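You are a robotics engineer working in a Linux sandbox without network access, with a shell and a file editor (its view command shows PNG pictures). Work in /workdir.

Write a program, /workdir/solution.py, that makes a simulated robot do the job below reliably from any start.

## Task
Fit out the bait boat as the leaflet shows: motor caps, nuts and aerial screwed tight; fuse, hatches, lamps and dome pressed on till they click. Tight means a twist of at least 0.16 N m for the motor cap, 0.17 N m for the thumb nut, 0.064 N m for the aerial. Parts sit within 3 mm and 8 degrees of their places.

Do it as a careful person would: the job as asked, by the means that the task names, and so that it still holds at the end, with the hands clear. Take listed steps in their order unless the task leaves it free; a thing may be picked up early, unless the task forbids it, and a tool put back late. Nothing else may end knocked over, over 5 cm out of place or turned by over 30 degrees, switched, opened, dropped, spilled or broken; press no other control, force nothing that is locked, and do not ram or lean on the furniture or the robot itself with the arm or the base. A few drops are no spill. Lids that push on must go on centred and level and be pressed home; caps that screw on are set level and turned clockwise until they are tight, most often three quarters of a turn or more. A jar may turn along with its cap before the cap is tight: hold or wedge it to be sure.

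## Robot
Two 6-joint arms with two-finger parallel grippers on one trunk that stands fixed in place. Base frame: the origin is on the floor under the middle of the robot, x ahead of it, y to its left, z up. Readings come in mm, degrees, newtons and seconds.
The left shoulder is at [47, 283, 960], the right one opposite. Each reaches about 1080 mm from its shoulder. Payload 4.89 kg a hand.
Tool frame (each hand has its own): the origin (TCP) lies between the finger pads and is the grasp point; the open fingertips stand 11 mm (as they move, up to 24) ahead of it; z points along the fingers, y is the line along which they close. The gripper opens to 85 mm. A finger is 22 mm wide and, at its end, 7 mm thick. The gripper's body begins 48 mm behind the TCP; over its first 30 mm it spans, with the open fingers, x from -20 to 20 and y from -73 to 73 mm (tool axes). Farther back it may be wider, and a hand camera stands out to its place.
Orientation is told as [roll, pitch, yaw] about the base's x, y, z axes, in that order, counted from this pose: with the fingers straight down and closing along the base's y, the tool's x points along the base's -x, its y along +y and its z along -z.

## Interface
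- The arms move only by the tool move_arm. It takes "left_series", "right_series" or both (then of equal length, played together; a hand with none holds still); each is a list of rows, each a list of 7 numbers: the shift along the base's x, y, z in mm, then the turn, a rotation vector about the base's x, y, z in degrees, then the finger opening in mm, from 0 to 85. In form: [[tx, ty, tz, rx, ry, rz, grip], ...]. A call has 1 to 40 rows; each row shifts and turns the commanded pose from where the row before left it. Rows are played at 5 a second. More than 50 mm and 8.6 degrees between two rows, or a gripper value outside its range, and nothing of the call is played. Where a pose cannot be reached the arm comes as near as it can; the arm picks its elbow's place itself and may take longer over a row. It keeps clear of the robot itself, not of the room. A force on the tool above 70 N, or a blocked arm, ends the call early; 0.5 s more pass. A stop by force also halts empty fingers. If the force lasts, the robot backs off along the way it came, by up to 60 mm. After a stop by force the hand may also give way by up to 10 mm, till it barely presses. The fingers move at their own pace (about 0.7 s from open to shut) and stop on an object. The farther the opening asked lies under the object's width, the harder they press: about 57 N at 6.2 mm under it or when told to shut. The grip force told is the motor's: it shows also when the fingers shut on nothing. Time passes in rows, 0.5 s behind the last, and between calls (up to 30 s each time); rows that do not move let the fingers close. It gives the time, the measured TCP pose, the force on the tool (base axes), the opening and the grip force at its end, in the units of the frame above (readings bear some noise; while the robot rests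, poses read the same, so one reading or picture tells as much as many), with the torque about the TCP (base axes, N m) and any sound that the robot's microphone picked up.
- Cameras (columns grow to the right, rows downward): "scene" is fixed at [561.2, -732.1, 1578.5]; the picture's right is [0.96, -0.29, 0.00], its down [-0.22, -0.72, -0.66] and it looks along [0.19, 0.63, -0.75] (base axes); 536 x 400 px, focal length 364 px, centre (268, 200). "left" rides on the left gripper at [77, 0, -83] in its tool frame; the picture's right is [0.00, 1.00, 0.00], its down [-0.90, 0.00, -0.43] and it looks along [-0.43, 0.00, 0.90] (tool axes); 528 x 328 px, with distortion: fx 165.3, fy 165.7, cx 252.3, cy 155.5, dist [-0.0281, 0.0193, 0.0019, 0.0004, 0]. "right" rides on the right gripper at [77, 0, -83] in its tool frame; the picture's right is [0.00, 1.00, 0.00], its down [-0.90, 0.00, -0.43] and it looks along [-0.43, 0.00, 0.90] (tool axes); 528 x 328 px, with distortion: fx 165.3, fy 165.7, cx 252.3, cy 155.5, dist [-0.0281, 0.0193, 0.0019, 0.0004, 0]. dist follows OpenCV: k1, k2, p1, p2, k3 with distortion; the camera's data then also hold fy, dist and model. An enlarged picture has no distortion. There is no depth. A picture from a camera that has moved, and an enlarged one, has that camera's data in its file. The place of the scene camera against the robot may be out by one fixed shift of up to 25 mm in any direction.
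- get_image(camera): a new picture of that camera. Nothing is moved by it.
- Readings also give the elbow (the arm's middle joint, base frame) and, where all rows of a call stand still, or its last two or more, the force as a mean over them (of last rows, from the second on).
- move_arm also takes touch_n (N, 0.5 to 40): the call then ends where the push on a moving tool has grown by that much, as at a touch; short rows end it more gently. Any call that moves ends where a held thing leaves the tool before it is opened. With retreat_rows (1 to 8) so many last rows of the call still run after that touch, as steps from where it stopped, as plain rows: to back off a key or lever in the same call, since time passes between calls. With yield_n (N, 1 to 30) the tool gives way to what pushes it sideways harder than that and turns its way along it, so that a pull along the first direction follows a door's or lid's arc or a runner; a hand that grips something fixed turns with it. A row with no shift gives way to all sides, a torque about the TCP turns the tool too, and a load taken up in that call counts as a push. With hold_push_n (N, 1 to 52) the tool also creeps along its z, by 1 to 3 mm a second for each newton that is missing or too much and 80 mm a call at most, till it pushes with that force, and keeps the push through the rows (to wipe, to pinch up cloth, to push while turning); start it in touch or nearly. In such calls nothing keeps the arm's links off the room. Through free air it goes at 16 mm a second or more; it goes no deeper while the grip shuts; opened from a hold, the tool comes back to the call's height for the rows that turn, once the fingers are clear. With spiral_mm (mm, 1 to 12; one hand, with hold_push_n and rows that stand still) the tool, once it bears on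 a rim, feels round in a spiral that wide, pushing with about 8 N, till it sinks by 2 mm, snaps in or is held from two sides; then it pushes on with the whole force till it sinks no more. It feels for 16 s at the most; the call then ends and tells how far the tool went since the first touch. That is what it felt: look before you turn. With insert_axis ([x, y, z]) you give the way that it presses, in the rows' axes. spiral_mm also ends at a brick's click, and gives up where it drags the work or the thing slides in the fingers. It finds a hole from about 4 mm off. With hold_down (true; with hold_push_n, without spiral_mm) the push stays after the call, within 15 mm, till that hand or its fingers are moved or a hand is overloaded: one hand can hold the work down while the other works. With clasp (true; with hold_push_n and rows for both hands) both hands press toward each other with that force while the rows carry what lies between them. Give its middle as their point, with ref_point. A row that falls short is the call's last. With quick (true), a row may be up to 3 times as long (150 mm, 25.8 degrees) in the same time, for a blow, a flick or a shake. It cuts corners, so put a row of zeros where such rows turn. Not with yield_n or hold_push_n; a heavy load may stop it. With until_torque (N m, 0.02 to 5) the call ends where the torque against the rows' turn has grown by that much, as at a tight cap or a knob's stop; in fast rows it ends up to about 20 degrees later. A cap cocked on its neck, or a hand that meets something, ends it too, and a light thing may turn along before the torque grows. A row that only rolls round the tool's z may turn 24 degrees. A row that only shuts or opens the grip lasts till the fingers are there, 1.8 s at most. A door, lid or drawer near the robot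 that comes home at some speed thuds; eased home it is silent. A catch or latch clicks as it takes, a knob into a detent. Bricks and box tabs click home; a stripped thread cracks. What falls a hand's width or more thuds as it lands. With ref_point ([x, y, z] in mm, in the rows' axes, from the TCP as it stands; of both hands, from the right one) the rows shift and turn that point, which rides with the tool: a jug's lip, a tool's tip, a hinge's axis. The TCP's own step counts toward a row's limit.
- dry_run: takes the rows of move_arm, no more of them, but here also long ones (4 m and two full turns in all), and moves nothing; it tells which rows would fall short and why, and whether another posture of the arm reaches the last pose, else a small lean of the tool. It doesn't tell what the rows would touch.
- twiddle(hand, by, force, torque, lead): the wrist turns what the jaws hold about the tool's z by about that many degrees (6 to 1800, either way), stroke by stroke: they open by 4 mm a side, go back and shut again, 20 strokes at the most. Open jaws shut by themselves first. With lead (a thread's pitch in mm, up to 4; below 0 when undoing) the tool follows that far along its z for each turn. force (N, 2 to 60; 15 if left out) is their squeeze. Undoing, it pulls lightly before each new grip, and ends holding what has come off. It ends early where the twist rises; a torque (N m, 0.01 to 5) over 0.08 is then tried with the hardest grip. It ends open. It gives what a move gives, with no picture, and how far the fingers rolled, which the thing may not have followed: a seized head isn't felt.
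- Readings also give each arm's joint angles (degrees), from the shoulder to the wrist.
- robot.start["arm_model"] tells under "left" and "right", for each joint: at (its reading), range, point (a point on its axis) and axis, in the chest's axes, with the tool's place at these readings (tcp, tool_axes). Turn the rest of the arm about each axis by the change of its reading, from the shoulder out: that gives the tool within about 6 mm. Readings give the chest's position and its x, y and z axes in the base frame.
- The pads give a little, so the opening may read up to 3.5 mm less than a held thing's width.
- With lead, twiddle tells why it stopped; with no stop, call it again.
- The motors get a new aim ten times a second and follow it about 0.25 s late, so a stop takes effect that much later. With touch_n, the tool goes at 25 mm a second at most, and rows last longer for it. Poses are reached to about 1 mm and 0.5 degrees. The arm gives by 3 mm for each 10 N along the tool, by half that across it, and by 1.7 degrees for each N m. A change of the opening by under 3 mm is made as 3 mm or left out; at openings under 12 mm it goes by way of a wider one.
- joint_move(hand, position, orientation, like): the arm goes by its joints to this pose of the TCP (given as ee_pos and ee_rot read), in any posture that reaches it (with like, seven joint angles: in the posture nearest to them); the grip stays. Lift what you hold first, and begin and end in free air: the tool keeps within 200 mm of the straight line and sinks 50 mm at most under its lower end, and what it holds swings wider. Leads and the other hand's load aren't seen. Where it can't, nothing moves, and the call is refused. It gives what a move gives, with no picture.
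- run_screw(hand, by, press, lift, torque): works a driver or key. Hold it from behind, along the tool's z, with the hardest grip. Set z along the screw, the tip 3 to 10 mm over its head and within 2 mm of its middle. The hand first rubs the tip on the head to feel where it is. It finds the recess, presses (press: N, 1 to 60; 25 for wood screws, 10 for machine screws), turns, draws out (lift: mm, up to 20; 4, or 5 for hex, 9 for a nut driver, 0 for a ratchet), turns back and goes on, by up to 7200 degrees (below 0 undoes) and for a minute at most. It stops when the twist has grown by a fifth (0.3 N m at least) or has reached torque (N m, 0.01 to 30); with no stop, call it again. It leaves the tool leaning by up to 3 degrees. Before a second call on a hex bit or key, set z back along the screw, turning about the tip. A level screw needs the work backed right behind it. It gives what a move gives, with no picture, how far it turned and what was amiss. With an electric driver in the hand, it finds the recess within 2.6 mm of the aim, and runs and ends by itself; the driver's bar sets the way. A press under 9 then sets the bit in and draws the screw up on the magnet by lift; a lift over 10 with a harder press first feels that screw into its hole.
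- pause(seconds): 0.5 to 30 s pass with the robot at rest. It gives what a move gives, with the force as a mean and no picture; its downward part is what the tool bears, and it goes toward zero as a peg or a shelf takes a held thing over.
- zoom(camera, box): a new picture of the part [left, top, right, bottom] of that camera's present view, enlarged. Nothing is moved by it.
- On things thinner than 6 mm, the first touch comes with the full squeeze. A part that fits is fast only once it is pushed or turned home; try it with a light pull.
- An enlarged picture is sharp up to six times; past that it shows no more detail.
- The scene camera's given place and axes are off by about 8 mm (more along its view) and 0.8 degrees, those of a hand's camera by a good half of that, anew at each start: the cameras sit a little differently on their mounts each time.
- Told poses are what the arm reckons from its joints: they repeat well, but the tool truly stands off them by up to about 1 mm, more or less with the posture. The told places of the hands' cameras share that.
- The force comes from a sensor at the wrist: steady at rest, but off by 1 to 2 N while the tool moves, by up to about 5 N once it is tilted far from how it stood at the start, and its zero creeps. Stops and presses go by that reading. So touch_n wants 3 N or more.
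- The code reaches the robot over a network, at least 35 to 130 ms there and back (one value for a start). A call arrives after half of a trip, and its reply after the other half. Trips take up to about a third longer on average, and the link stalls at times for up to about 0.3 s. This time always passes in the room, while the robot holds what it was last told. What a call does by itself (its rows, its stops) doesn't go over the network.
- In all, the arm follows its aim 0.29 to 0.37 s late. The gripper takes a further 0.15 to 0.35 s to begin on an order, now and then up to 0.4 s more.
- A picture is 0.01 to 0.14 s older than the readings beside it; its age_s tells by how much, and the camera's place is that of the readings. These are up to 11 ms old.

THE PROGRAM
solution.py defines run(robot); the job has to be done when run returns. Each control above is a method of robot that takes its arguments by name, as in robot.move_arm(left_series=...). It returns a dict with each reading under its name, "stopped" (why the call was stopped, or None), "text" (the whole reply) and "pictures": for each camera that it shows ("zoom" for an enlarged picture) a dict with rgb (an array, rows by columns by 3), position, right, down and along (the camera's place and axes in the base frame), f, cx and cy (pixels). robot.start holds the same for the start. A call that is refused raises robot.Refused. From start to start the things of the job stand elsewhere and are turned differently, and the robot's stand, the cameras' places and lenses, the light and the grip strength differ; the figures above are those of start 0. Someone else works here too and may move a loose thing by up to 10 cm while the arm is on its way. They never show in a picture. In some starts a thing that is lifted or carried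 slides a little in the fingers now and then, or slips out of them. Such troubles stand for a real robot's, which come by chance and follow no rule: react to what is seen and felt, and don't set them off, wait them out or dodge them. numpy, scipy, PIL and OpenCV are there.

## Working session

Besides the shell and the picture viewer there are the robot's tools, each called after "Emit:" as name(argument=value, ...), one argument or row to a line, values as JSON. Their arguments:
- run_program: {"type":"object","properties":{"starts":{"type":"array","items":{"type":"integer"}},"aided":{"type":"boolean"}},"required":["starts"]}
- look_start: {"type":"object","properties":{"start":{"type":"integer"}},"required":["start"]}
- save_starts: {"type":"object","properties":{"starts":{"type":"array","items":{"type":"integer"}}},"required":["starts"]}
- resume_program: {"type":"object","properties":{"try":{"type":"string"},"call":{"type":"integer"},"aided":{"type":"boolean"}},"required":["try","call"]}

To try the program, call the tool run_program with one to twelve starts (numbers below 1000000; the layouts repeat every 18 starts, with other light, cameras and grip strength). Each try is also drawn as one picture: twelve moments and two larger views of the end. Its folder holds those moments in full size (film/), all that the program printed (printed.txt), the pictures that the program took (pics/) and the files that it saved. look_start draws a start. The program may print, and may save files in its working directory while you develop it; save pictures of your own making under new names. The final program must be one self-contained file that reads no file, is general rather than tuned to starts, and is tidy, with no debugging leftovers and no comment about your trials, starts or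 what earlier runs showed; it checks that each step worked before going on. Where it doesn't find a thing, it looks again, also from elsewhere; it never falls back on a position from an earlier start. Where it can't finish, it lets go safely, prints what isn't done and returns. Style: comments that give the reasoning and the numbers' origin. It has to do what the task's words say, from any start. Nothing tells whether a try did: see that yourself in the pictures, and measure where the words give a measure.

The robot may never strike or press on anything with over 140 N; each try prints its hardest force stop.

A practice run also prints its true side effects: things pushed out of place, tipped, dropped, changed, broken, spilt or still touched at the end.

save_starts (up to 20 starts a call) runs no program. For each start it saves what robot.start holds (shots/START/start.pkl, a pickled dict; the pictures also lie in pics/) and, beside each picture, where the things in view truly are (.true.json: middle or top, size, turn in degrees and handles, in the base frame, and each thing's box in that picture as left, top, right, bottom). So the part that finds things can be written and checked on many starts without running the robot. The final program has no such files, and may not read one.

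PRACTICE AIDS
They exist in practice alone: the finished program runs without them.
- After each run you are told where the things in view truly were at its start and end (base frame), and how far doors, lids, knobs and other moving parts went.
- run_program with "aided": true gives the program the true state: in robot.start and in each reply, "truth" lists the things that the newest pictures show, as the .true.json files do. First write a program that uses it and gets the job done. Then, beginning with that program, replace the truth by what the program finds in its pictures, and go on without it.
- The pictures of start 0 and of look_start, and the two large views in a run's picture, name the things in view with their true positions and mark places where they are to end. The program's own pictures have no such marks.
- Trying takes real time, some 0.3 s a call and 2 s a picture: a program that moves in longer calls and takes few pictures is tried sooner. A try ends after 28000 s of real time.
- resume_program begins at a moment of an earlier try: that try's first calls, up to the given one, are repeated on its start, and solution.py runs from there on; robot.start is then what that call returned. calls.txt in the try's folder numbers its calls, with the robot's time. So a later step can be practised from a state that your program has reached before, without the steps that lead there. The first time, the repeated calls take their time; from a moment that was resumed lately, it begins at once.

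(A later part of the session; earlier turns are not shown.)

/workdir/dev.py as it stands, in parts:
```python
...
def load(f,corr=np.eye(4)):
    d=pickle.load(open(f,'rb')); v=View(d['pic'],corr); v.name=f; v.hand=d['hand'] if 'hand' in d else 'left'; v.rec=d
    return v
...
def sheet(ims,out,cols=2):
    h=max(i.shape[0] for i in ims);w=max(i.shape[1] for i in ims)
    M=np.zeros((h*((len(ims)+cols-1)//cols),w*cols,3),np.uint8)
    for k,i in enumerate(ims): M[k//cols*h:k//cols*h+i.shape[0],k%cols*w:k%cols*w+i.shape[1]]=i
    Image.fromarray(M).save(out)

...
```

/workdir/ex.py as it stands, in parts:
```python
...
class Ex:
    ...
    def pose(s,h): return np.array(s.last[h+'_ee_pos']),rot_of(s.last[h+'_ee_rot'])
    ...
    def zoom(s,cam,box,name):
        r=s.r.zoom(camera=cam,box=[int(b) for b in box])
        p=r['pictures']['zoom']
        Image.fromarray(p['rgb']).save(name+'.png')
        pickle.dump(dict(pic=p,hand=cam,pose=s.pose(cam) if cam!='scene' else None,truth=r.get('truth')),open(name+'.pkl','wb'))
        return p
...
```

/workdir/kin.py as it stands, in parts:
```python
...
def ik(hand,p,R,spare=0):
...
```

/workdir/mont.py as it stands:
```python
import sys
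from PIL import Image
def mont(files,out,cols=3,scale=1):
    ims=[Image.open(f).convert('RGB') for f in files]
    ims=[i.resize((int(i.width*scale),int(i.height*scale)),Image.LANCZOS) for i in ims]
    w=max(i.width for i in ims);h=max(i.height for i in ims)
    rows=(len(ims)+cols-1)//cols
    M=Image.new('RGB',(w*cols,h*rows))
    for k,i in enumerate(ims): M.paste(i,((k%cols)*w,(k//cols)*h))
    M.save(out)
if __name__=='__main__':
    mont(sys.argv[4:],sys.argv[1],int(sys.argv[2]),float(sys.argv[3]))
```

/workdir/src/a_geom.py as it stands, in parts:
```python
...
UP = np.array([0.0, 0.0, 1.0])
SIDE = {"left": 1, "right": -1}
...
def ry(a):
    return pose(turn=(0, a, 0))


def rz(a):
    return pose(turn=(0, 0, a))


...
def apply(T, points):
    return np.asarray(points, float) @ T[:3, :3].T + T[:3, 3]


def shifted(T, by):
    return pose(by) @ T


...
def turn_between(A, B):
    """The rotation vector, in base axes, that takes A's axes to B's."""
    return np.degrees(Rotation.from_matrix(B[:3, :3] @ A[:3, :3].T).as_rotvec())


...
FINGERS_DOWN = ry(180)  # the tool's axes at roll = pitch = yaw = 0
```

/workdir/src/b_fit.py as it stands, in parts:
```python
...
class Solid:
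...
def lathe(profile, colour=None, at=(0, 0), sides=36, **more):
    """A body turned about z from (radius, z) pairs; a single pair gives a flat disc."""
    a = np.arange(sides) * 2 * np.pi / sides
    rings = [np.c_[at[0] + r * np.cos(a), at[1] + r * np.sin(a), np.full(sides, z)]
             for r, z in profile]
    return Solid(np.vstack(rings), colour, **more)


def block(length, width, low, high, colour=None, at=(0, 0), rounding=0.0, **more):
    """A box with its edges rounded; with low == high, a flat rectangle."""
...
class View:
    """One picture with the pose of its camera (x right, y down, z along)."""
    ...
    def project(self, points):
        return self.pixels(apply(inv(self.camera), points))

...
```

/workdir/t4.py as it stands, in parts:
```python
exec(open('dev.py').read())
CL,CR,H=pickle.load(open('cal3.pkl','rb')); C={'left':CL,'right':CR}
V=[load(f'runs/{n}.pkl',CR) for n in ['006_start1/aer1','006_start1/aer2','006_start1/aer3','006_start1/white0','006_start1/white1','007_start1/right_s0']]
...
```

```bash
cd /workdir; cut -c1-700 runs/009_start1/log.txt | tail -8; cut -c1-140 runs/009_start19/log.txt; python3 mont.py v/m1.png 4 0.9 runs/009_start1/{g0_85,g0_30,g0_0,w0,g90_85,g90_30,g90_0,w90}.png
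```

```text
 [ 620  150 1000] left [620.2, 149.7, 999.9] [0.1, 0.1, 90.3] F [-0.2, -0.3, -0.6] T [0.03, -0.02, 0.01] w 30.0 0.1 | None 18.8
grip left [620.2, 149.7, 999.9] [0.1, 0.1, 90.3] F [-0.2, -0.1, -0.5] T [0.0, -0.03, 0.0] w 30.0 0.0 | None 19.8
 [ 620  150 1000] left [620.1, 149.7, 999.9] [-0.4, -0.2, 89.8] F [0.1, -0.1, -0.5] T [0.0, 0.02, 0.0] w 0.0 51.4 | None 21.7
grip left [620.1, 149.7, 999.9] [-0.4, -0.2, 89.8] F [0.1, 0.1, -0.5] T [-0.02, 0.01, 0.01] w 0.0 51.7 | None 22.7
{'stopped': None, 'text': 'every row is in reach', 'every row is in reach': '', 'pictures': {}}
{'stopped': None, 'text': 'left hand would fall short: row 1 (row 1: joint 3 at its end (1 is at the shoulder); short by 625.0 mm and 0.0 degrees; no clear posture reaches the last pose from here)', 'left hand would fall short': 'row 1 (row 1: joint 3 at its end (1 is at the shoulder); short by 625.0 mm and 0.0 degrees; no clear posture reaches the last pose from here)', 'pictures': {}}
{'stopped': None, 'text': 'every row is in reach', 'every row is in reach': '', 'pictures': {}}
{'stopped': None, 'text': 'left hand would fall short: row 1 (row 1: joint 6 at its end (1 is at the shoulder); short by 2.0 mm and 128.0 degrees; another posture of the arm reaches the last pose)', 'left hand would fall short': 'row 1 (row 1: joint 6 at its end (1 is at the shoulder); short by 2.0 mm and 128.0 degrees; another posture of the arm reaches the last pose)', 'pictures': {}}
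 [ 480 -420 1100] right [480.0, -419.8, 1099.8] [0.0, -0.3, 0.0] F [1.6, -0.6, 0.1] T [0.06, 0.23, 0.01] w 85.2 0.0 | None 1.3
 [ 700  150 1000] left [699.7, 149.8, 999.8] [0.2, 0.1, -0.1] F [-0.5, 0.1, 0.0] T [-0.03, -0.05, 0.01] w 85.2 0.0 | None 2.9
up [ 0.1  0.5 -0.2] [0.0, 0.0, -0.1] 3.8
rest [-0.1  0.5 -0.1] [0.0, 0.0, -0.1] 4.7
down [ 0.   0.6 -0.2] [0.0, 0.0, -0.1] 7.1
rest [-0.1  0.6 -0.1] [0.0, 0.0, -0.1] 8.0
up [-0.1  0.7 -0.3] [0.0, 0.0, -0.1] 8.9
rest [-0.2  0.6 -0.3] [0.0, 0.0, -0.1] 9.9
down [ 0.   0.1 -0.2] [0.0, 0.0, -0.1] 12.2
rest [-0.1  0.1 -0.1] [0.0, 0.0, -0.1] 13.2
up [0.2 0.6 0.3] [0.0, 0.0, -0.1] 14.2
rest [0.2 0.6 0.2] [0.0, 0.0, -0.1] 15.2
down [-0.2  0.3  0. ] [0.0, 0.0, -0.1] 17.6
rest [-0.3  0.3  0. ] [0.0, 0.0, -0.1] 18.5
up [0.1 0.5 0.1] [0.0, -0.1, -0.1] 19.4
rest [ 0.1  0.5 -0.1] [0.0, 0.0, -0.1] 20.4
down [0.  0.5 0.3] [0.0, 0.0, -0.1] 22.7
rest [-0.1  0.5  0.4] [0.0, 0.0, -0.1] 23.6
up [ 0.4  0.5 -0.5] [0.0, 0.0, -0.1] 24.6
touch [0.3 0.5 0. ] [0.0, 0.0, -0.1] 26.9
rest [0.2 0.6 0.2] [0.0, 0.0, -0.1] 27.9
up [ 0.1  0.6 -0.1] [0.0, 0.0, -0.1] 28.8
touch [0.1 0.7 0.2] [0.0, 0.0, -0.1] 31.2
rest [0.  0.8 0.4] [0.0, 0.0, -0.1] 32.1
up [ 0.3  0.6 -0.1] [0.0, 0.0, -0.1] 33.0
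touch [0.4 0.7 0.3] [0.0, 0.0, -0.1] 35.4
rest [0.3 0.8 0.5] [0.0, 0.0, -0.1] 36.3
tiny [ 0.3  0.8 -0.1] [0.0, 0.0, -0.1] 37.3
tiny [0.3 0.8 0.1] [0.0, 0.0, -0.1] 38.2
tiny [0.3 0.8 0.3] [0.0, 0.0, -0.1] 39.1
tiny [0.3 0.8 0.5] [0.0, 0.0, -0.1] 40.0
tiny [0.3 0.8 0.7] [0.0, 0.0, -0.1] 41.0
tiny [-0.1  0.7 -0.5] [0.0, 0.0, -0.1] 42.0
tiny [-0.1  0.8 -0.3] [0.0, 0.0, -0.1] 42.9
tiny [-0.1  0.8 -0.1] [0.0, 0.0, -0.1] 43.8
tiny [-0.1  0.8  0.1] [0.0, 0.0, -0.1] 44.8
tiny [-0.1  0.7  0.3] [0.0, 0.0, -0.1] 45.7
one [0.1 0.6 0.6] [0.0, 0.0, -0.1] 46.6
one [-0.1  0.6  0.3] [0.0, 0.0, -0.1] 47.6
one [0.2 0.7 0.6] [0.0, 0.0, -0.1] 48.5
one [-0.1  0.7  0.4] [0.0, 0.0, -0.1] 49.5
one [0.2 0.6 0.3] [0.0, 0.0, -0.1] 50.4
one [0.1 0.6 0.3] [0.0, 0.0, -0.1] 51.4
one [0.1 0.6 0.3] [0.0, 0.0, -0.1] 52.3
one [0.1 0.4 0.2] [0.0, 0.0, -0.1] 53.2
one [0.  0.6 0. ] [0.0, 0.0, -0.1] 54.2
one [0.1 0.5 0.2] [0.0, 0.0, -0.1] 55.1
roll left [700.1, 150.5, 988.2] [-0.2, -0.1, -143.9] F [0.1, -0.2, 0.2] T [0.04, -0.01, 0.01] w 85.2 0.1 | None 57.1
roll left [700.3, 150.5, 988.2] [0.1, -0.1, 144.4] F [-0.2, 0.3, -0.3] T [-0.04, -0.01, 0.0] w 85.2 0.1 | None 60.2
quick left [760.1, 150.3, 988.1] [0.2, 0.0, 0.0] F [0.0, 0.3, 0.0] T [-0.05, 0.0, 0.0] w 85.2 0.0 | None 62.2
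pause left [760.0, 150.3, 988.0] [0.2, 0.0, 0.1] F [0.1, 0.1, -0.2] T [-0.03, 0.01, 0.0] w 85.2 0.0 | None 63.3
```

View /workdir/v/m1.png

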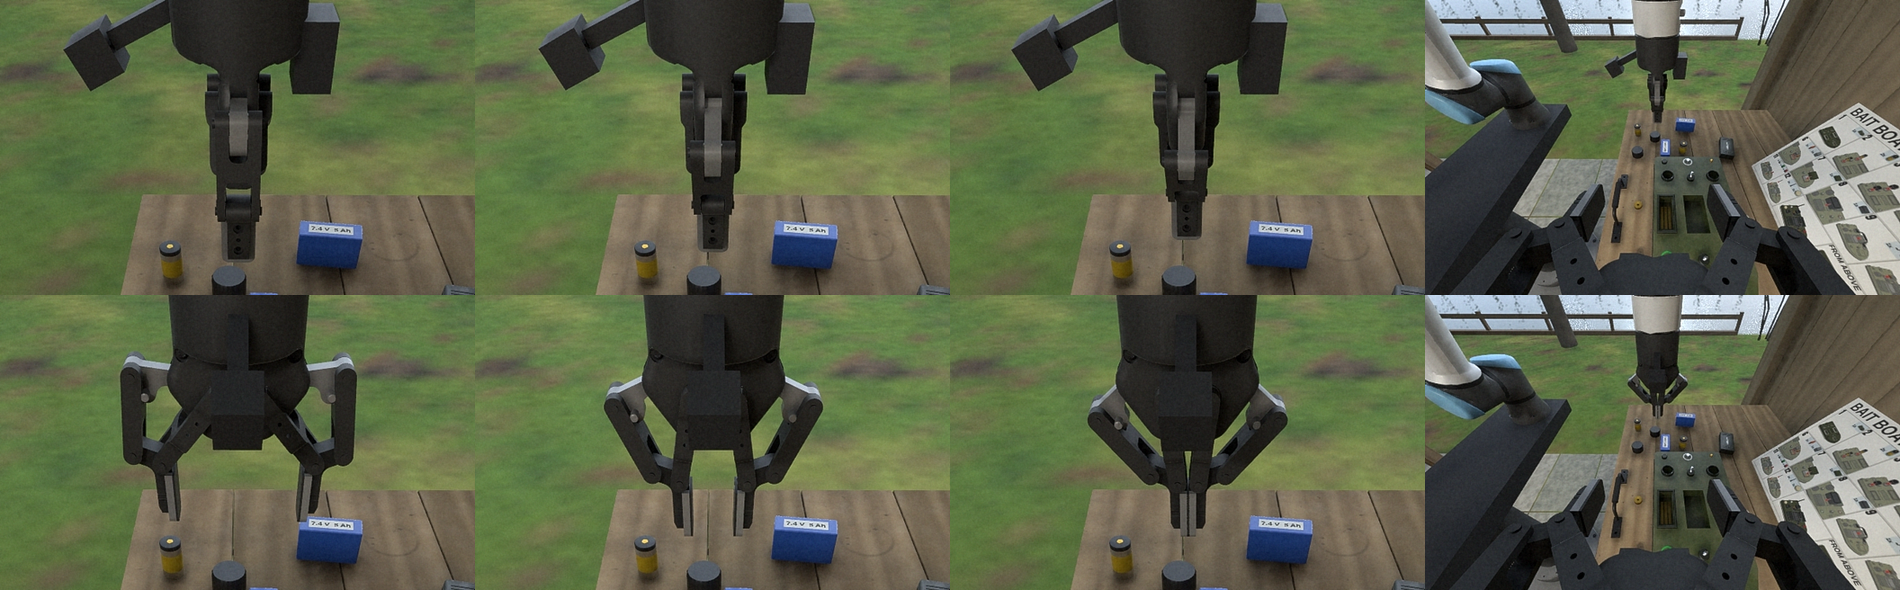

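```bash
cd /workdir; cat > t5.py <<'E'
exec(open('dev.py').read())
CL,CR,H=pickle.load(open('cal3.pkl','rb'))
ims=[]
for n,ax in (('g0_85',0),('g90_85',1),('g90_30',1),('g90_0',1)):
    v=load(f'runs/009_start1/{n}.pkl',CR); p,R=pickle.load(open(f'runs/009_start1/{n}.left','rb')); T=pose(p); T[:3,:3]=R
    s=3; a,z=np.meshgrid(np.arange(-110*s,120*s)/s,np.arange(-150*s,40*s)/s); P=np.zeros(a.shape+(3,)); P[...,ax]=a; P[...,2]=z
    im=cv2.remap(v.rgb,v.project(apply(T,P)).astype(np.float32),None,cv2.INTER_CUBIC); im=np.clip(im*1.6,0,255).astype(np.uint8)
    for g in range(-100,120,20): im[::3,(g+110)*s]=(255,0,0) if g else (255,255,0); cv2.putText(im,str(g),((g+110)*s,12),0,.4,(255,255,255))
    for g in range(-140,40,20): im[(g+150)*s,::3]=(255,0,0) if g else (255,255,0); cv2.putText(im,str(g),(0,(g+150)*s),0,.4,(255,255,255))
    ims.append(im); print(apply(inv(T),v.camera[:3,3]))
sheet(ims,'v/a.png',2)
E
python3 t5.py
```

```text
[  -0.54 -334.24 -210.94]
[ 334.23   -2.12 -211.14]
[ 334.14    0.79 -211.14]
[ 333.02   -4.08 -212.86]
```

View /workdir/v/a.png

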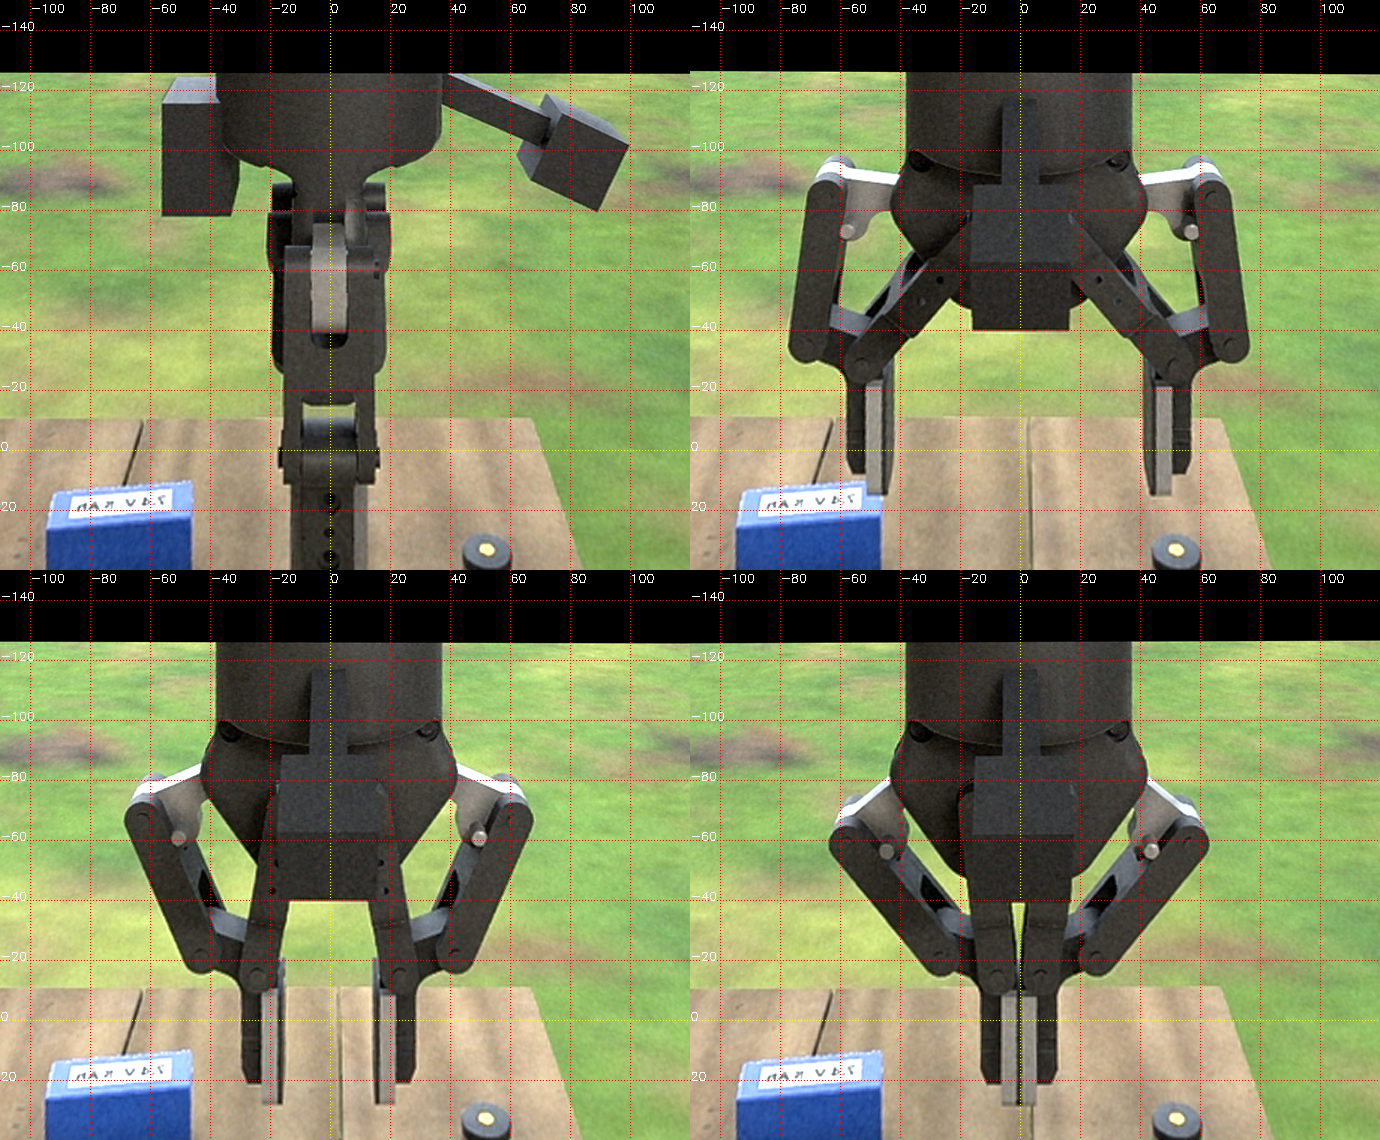

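```bash
cd /workdir; cat >> src/a_geom.py <<'E'


def fingertip(opening):
    """How far the fingertips stand ahead of the TCP: they swing on links 57 mm long."""
    return np.sqrt(57 ** 2 - (opening / 2 - 5.6) ** 2) - 32.0


class Posture:
    """Where an arm's joints are for tool poses (n, 4, 4), with the elbow up.

    The lengths are those of the arm model: a vertical first axis at (60, +-420, 960), links of
    425 and 392.2, then offsets of 133.3 sideways, 99.7 across the wrist and 242 to the TCP.
    """

    def __init__(self, hand, tools):
        side = SIDE[hand]
        foot = np.array([60, 420 * side, 960])
        along = tools[:, :3, 2]
        wrist = tools[:, :3, 3] - 242 * along - foot
        radius = np.maximum(np.hypot(wrist[:, 0], wrist[:, 1]), 134)
        swing = np.arctan2(wrist[:, 1], wrist[:, 0]) + side * np.arcsin(133.3 / radius)
        self.outward = np.c_[np.cos(swing), np.sin(swing), 0 * swing]
        sideways = np.cross(UP, self.outward)
        across = np.cross(along, sideways)
        bend = np.maximum(np.linalg.norm(across, axis=1), 1e-6)
        across = across / bend[:, None]
        forearm_end = wrist - 99.7 * across + side * 133.3 * sideways
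        stretch = np.linalg.norm(forearm_end, axis=1)
        self.spare = 425 + 392.2 - stretch
        x = tools[:, :3, 0]
        self.roll = np.degrees(np.arctan2(-(x * np.cross(across, along)).sum(1), -(x * across).sum(1)))
        self.joints = foot + np.stack([wrist, wrist - 99.7 * across, forearm_end - side * 66 * sideways,
                                       forearm_end, forearm_end - 90 * self.outward], 1)
        # Not folded against the trunk, not near the wrist's singular pose, not at the roll's stop (175).
        self.easy = (stretch > 250) & (wrist[:, 0] > 170) & (bend > 0.4) & (np.abs(self.roll) < 170)

    def reaches(self, spare=3.0):
        return self.easy & (self.spare >= spare)


def blend(hand, A, B, steps):
    """Poses from A to B: the TCP goes straight and the wrist rolls evenly, never past its stop."""
    t = np.arange(1, steps + 1)[:, None] / steps
    z = A[:3, 2] * (1 - t) + B[:3, 2] * t
    z /= np.linalg.norm(z, axis=1)[:, None]
    y = np.cross(z, [-1, 0, 0])
    y /= np.linalg.norm(y, axis=1)[:, None]
    poses = np.tile(np.eye(4), (steps, 1, 1))
    poses[:, :3] = np.stack([np.cross(y, z), y, z, A[:3, 3] * (1 - t) + B[:3, 3] * t], 2)
    first, last = Posture(hand, np.array([A, B])).roll
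    missing = first + (last - first) * t[:, 0] - Posture(hand, poses).roll
    return poses @ np.array([rz(-a) for a in missing])


def drawn_in(hand, poses, spare=4.0):
    """The poses, each shifted level toward the shoulder as far as the arm's length demands."""
    poses = poses.copy()
    for _ in range(4):
        posture = Posture(hand, poses)
        poses[:, :3, 3] -= posture.outward * np.maximum(spare - posture.spare, 0)[:, None]
    return poses
E
cat > t6.py <<'E'
exec(open('dev.py').read())
import kin
rng=np.random.default_rng(0)
for h in SIDE:
    for k in range(3):
        A=pose((700,100*SIDE[h],950))@rz(rng.uniform(-150,150))@ry(rng.uniform(-40,40))@FINGERS_DOWN
        B=pose((600,300*SIDE[h],900))@rz(rng.uniform(-150,150))@ry(rng.uniform(-40,40))@FINGERS_DOWN
        p=Posture(h,A[None]); q=kin.ik(h,A[:3,3],A[:3,:3]); P=blend(h,A,B,5)
        print(p.roll,q[0][6],p.spare,817.2-q[1],np.abs(P[-1]-B).max().round(6),Posture(h,P).roll)
print(fingertip(85),fingertip(0),fingertip(30))
E
python3 t6.py
```

```text
[61.14] 61.1424515380318 [203.58] 203.58002633145668 0.0 [  18.13  -24.88  -67.89 -110.9  -153.91]
[100.62] 100.61624967530568 [241.8] 241.79988653732892 0.0 [85.63 70.64 55.65 40.67 25.68]
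[20.3] 20.298981279635523 [46.61] 46.60980991693623 0.0 [ 38.99  57.67  76.36  95.05 113.74]
[106.61] -106.61094432094788 [188.78] 188.7792537213611 0.0 [101.48  96.35  91.22  86.1   80.97]
[91.99] -91.99006192390242 [169.14] 169.1414298663076 0.0 [ 61.4   30.81   0.22 -30.36 -60.95]
[-163.05] 163.0473335686516 [40.52] 40.52116188458001 0.0 [-120.82  -78.6   -36.38    5.85   48.07]
11.444102016269134 24.72424525720902 24.219569546555583
```

```bash
cd /workdir; cat > src/c_things.py <<'E'


# ----------------------------------------------------------------------------------------------
# The kit.  Sizes were measured by laying these outlines over close pictures.  A part's frame has
# z up when it is fitted; the hull's lies on the deck over the hopper well, x to the bow, y to port.
# ----------------------------------------------------------------------------------------------
UPRIGHT, ON_END, ON_SIDE, UPSIDE_DOWN = np.eye(4), ry(90), rx(90), rx(180)


class Kind:
    """A kind of thing: its solids, how it may lie on a level top, and where it can be pinched.

    A pinch is (the axis that the fingers close along, the width there, half the thickness across
    it, the lowest level that the fingers may reach down to when it is fitted).
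    """

    def __init__(self, name, solids, count=1, rests=(UPRIGHT,), pinches=(), is_round=False):
        self.name, self.solids, self.count = name, solids, count
        self.rests, self.pinches, self.is_round = rests, pinches, is_round
        self.points = np.vstack([solid.points for solid in solids])
        self.low, self.high = self.points.min(0), self.points.max(0)
        self.middle = (self.low + self.high) / 2

    def resting(self, rest, at, level, turn=0.0):
        """Its pose when it lies in that way on that level, with its middle over the point at."""
        T = rz(turn) @ rest
        return shifted(T, [*(at[:2] - apply(T, self.middle)[:2]), level - apply(T, self.points)[:, 2].min()])


def ring(outer, inner, z, colour, ground, at=(0, 0)):
    return [lathe([(outer, z)], colour, at), lathe([(inner, z + 0.01)], ground, at)]


def moved(T, solid):
    return Solid(apply(T, solid.points), solid.colour, solid.outline)


def lamp(colour):
    solids = [lathe([(10.75, 0), (10.75, 10.8)], "black"),
              lathe([(10.5, 10.8), (10.5, 21.9), (8, 26.7), (2, 29)], colour)]
    return Kind(colour + " lamp", solids, rests=(ry(93), UPRIGHT), pinches=[("y", 21.3, 10.7, 3)],
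                is_round=True)


def handle_end(side):
    return [block(56, 24, 0, 8, "black", at=(86 * side, 0)), lathe([(3.6, 8.01)], None, (102 * side, 0)),
            lathe([(4.7, 8), (4.7, 53)], "black", (65 * side, 0)),
            Solid([(side * (x + dx), y, z + dz) for x, z in ((65, 52), (40, 66)) for y in (-4, 4)
                   for dx, dz in ((3, 3.6), (-3, -3.6))], "black", outline=False)]


ANY_FACE = (UPRIGHT, ON_SIDE, ON_END, UPSIDE_DOWN)
ANY_END = (UPRIGHT, ON_END, UPSIDE_DOWN)
MOTOR = Kind("motor", [lathe([(14, 0), (14, 14)]), lathe([(14, 14), (14, 40)], "yellow"),
                       lathe([(14, 40), (14, 49)], outline=False), lathe([(14, 49), (14, 54), (13, 55)], "black"),
                       lathe([(4, 55.1)], "brass")],
             2, ANY_END, [("y", 28, 14, 43)], is_round=True)
CAP = Kind("motor cap", [lathe([(22.65, 0), (22.65, 27.5), (21.6, 28.5)], "black")],
           2, ANY_END, [("y", 45.3, 22.6, 8)], is_round=True)
BATTERY = Kind("battery", [block(85, 34, 0, 52, "blue", rounding=2.8), block(60, 18, 52.1, 52.1, "white")],
               2, ANY_FACE, [("y", 34, 42, 39), ("z", 52, 17, None)])
HATCH = Kind("battery hatch", [block(106, 54, 0, 25, "black", rounding=3.8)],
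             2, ANY_FACE, [("y", 54, 53, 6), ("z", 25, 27, None)])
FUSE = Kind("fuse", [block(9, 29, 0, 19.5, "orange", rounding=0.7),
                     *(block(2, 8, -11.8, 0, at=(0, y)) for y in (-6.8, 6.8))],
            1, (ON_END, UPRIGHT, ON_SIDE), [("y", 29, 4.5, 5.5), ("x", 9, 14.5, 5.5)])
RECEIVER = Kind("receiver", [block(26, 34, 0, 32, "grey", rounding=1)],
                1, ANY_FACE, [("y", 34, 13, 16), ("x", 26, 17, 16), ("z", 32, 17, None)])
BOW_HATCH = Kind("bow hatch", [block(72, 56, 0, 26, "olive", rounding=3.5)],
                 1, ANY_FACE, [("y", 56, 36, 6), ("x", 72, 28, 6), ("z", 26, 28, None)])
HOPPER = Kind("hopper", [block(96, 52, 0, 56, "grey", rounding=2, hollow=True), block(91, 47, 56.1, 56.1)],
              1, ANY_FACE, [("y", 52, 48, 43)])
HANDLE = Kind("handle", [*handle_end(1), *handle_end(-1),
                         moved(pose((0, 0, 66), (0, 90, 0)), lathe([(9, -40), (9, 40)], "black"))],
              1, (UPRIGHT, rx(93)), [("y", 18, 40, 55)])
NUT = Kind("thumb nut", [lathe([(12.2, 0), (12.2, 11)], "brass"), lathe([(3.4, 11.01)])],
           2, ANY_END, [("y", 24.4, 12.2, 2.5)], is_round=True)
LAMPS = {colour: lamp(colour) for colour in ("white", "green", "red")}
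AERIAL = Kind("aerial", [lathe([(8.5, 0), (8.5, 12)], "brass"), lathe([(9, 12), (9, 25), (3.9, 29)], "black"),
                         lathe([(3.9, 29), (3.9, 112)], "black"), lathe([(4.3, 112), (4.3, 121)], "black")],
              1, (UPRIGHT, ry(92)), [("y", 7.8, 3.9, 50)], is_round=True)
DOME = Kind("dome", [lathe([(18.9, 0), (18.9, 12), (15, 18), (8, 20)], "cream")],
            1, ANY_END, [("y", 37.8, 18.9, 3)], is_round=True)
BLOCK = Kind("block", [block(90, 50, 0, 16, "pine", rounding=0.5), block(3, 23, 16.1, 16.1, "black", (24, 0))])

DECK_HEIGHT = 92.0
DECK_EDGE = [(x, y * side) for side in (1, -1) for x, y in
             [(-190, 95), (-187, 102), (-180, 105), (125, 105), (175, 85.7), (215, 51.8), (241, 7)]]
LAMP_POSTS = {"white": (-168, 0), "green": (100, -74), "red": (100, 74)}


def hull_solids():
    solids = [Solid([(x, y, z) for x, y in DECK_EDGE for z in (-30, -0.1)], "olive", outline=False),
              Solid([(x, y, 0) for x, y in DECK_EDGE], "olive"),
              block(98, 54, 0.01, 0.01), block(65, 49, 0, 3.9, at=(165, 0), hollow=True),
              block(27.5, 35.6, 0.01, 0.01, at=(152.1, 0)),
              lathe([(8.9, 0), (8.9, 6.8), (8, 7.8)], "black", (-165, -74)),
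              lathe([(2.8, 0), (2.8, 8.6), (2, 9.6)], "brass", (-168, 74))]
    for colour, at in LAMP_POSTS.items():
        solids += ring(14.6, 11.3, 0.01, colour, "olive", at) + [lathe([(6, 0), (6, 8.2), (4.8, 9.7)], None, at)]
    for side in (1, -1):
        solids += [lathe([(10.65, 0), (10.65, 11), (10, 12)], "black", (102 * side, 0)),
                   lathe([(2.9, 12), (2.9, 30.5), (1.9, 32)], None, (102 * side, 0)),
                   lathe([(18.55, 0), (18.55, 8.1), (17.5, 9.1)], "black", (-110, 66 * side)),
                   block(99, 47, 0, 3.8, "black", (0, 73 * side)),
                   block(4.4, 32, 0.01, 0.01, "orange", (184 + 3.9 * side, 0))]
    return solids


HULL = Kind("hull", hull_solids())
E
cat > src/e_hand.py <<'E'


# ----------------------------------------------------------------------------------------------
# One arm with its gripper and camera.
# ----------------------------------------------------------------------------------------------
CAMERA_IN_TOOL = pose((77, 0, -84)) @ ry(-25.45) @ rz(90)  # as told; the true mount is measured
LENS = dict(f=165.0, centre=np.array([252.0, 155.0]), size=np.array([528, 328]))


class Hand:
    def __init__(self, robot, name):
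        self.robot, self.name = robot, name
        self.reply = robot.start
        self.aim = self.pose
        self.asked = min(self.opening, 85.0)
        self.mount = np.eye(4)  # from the told pose of the camera to its true one

    def reading(self, name):
        return np.array(self.reply[f"{self.name}_{name}"], float)

    @property
    def pose(self):
        roll, pitch, yaw = self.reading("ee_rot")
        return pose(self.reading("ee_pos")) @ rz(yaw) @ ry(pitch) @ rx(roll) @ FINGERS_DOWN

    @property
    def opening(self):
        return float(self.reading("grip_width"))

    def rows(self, poses):
        starts = [self.aim, *poses[:-1]]
        return [[*map(float, B[:3, 3] - A[:3, 3]), *map(float, turn_between(A, B)), float(self.asked)]
                for A, B in zip(starts, poses)]

    def play(self, poses, **options):
        """Go through these poses.  Returns whether the last one was reached."""
        for k in range(0, len(poses), 40):
            part = poses[k:k + 40]
            self.reply = self.robot.move_arm(**{self.name + "_series": self.rows(part)}, **options)
            cut_short = bool(self.reply["stopped"]) or "out of reach" in self.reply["text"]
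            self.aim = self.pose if cut_short or "hold_push_n" in options else part[-1]
            if cut_short:
                return False
        return True

    def line(self, A, B, stride=45.0, swing=8.0):
        """Rows' end poses from A to B, at most stride mm and swing degrees apart."""
        rolls = Posture(self.name, np.array([A, B])).roll
        turn = abs(rolls[1] - rolls[0]) + np.degrees(np.arccos(min(A[:3, 2] @ B[:3, 2], 1)))
        length = np.linalg.norm(B[:3, 3] - A[:3, 3])
        return blend(self.name, A, B, int(max(length / stride, (turn + length / 6) / swing)) + 1)

    def go(self, goal, stride=45.0, **options):
        return self.play(self.line(self.aim, goal, stride), **options)

    def grip(self, opening):
        self.asked = float(np.clip(opening, 0, 85))
        return self.play([self.aim])

    def picture(self, box):
        box = [int(round(b)) for b in box]
        return View(self.robot.zoom(camera=self.name, box=box)["pictures"]["zoom"], self.mount)
E
cat > solution.py <<'E'
import sys; sys.path.insert(0,'/workdir')
exec(open('/workdir/dev.py').read())
def log(*a):
    with open('log.txt','a') as f: print(*a,file=f)
def viewpoint(target,distance,yaw,slant):
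    T=rz(yaw)@ry(9.5-slant)@FINGERS_DOWN
    sight=(T@ry(-9.5))[:3,2]
    return shifted(T,np.array(target)-distance*sight-(T@CAMERA_IN_TOOL)[:3,3])
def run(robot):
    H={n:Hand(robot,n) for n in SIDE}
    def go(h,T):
        ok=Posture(h.name,T[None]); T=drawn_in(h.name,T[None])[0]
        r=h.play(drawn_in(h.name,h.line(h.aim,T,60,20)),quick=True); log(h.name,T[:3,3],ok.spare,ok.roll,r,h.reply['time'],h.reply['stopped'])
    def shot(h,box,name):
        p=robot.zoom(camera=h.name,box=box)['pictures']['zoom']
        Image.fromarray(p['rgb']).save(name+'.png'); pickle.dump(dict(pic=p,hand=h.name,tool=h.pose,opening=h.opening),open(name+'.pkl','wb'))
    park={n:pose((420,480*s,1120))@FINGERS_DOWN for n,s in SIDE.items()}
    go(H['right'],park['right'])
    for n,s in SIDE.items():
        h=H[n]
        for name,t,d,yaw,sl in [('s0',(640,330*s,740),410,0,5),('c0',(770,0,832),360,-80*s,20),('s1',(900,330*s,740),410,-165*s,5),('c1',(770,0,832),360,-165*s,-10),('c2',(770,0,832),360,70*s,15)]:
            go(h,viewpoint(t,d,yaw,sl)); shot(h,[102,0,402,186],n+'_'+name)
            if name=='s0': shot(h,[150,140,370,277],n+'_f')
            if name=='s1': shot(h,[0,0,528,328],n+'_w')
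        go(h,park[n])
E
cat > t6.py <<'E'
exec(open('solution.py').read())
for n,s in SIDE.items():
  for name,t,d,yaw,sl in [('s0',(640,330*s,740),410,0,5),('c0',(770,0,832),360,-80*s,20),('s1',(900,330*s,740),410,-165*s,5),('c1',(770,0,832),360,-165*s,-10),('c2',(770,0,832),360,70*s,15)]:
    T=viewpoint(t,d,yaw,sl); p=Posture(n,T[None]); print(name,T[:3,3],T[:3,2],(T@CAMERA_IN_TOOL)[:3,3],p.spare,p.roll,p.easy)
E
python3 t6.py
```

```text
s0 [ 674.44  330.   1058.66] [-0.08  0.   -1.  ] [ 604.27  330.   1148.44] [186.36] [-3.93] [ True]
c0 [ 764.42   31.62 1101.73] [ 0.03 -0.18 -0.98] [ 748.62  121.26 1170.29] [54.08] [-63.15] [ True]
s1 [ 866.74  321.09 1058.66] [ 0.08  0.02 -1.  ] [ 934.52  339.25 1148.44] [56.27] [-167.19] [ True]
c1 [ 666.59  -27.71 1081.65] [ 0.32  0.09 -0.94] [ 709.62  -16.18 1186.53] [137.15] [-136.01] [ True]
c2 [ 767.1    -7.97 1103.5 ] [ 0.03  0.09 -1.  ] [ 738.13  -87.56 1179.73] [-0.04] [93.54] [ True]
s0 [ 674.44 -330.   1058.66] [-0.08  0.   -1.  ] [ 604.27 -330.   1148.44] [186.36] [3.93] [ True]
c0 [ 764.42  -31.62 1101.73] [ 0.03  0.18 -0.98] [ 748.62 -121.26 1170.29] [54.08] [63.15] [ True]
s1 [ 866.74 -321.09 1058.66] [ 0.08 -0.02 -1.  ] [ 934.52 -339.25 1148.44] [56.27] [167.19] [ True]
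c1 [ 666.59   27.71 1081.65] [ 0.32 -0.09 -0.94] [ 709.62   16.18 1186.53] [137.15] [136.01] [ True]
c2 [ 767.1     7.97 1103.5 ] [ 0.03 -0.09 -1.  ] [ 738.13   87.56 1179.73] [-0.04] [-93.54] [ True]
```

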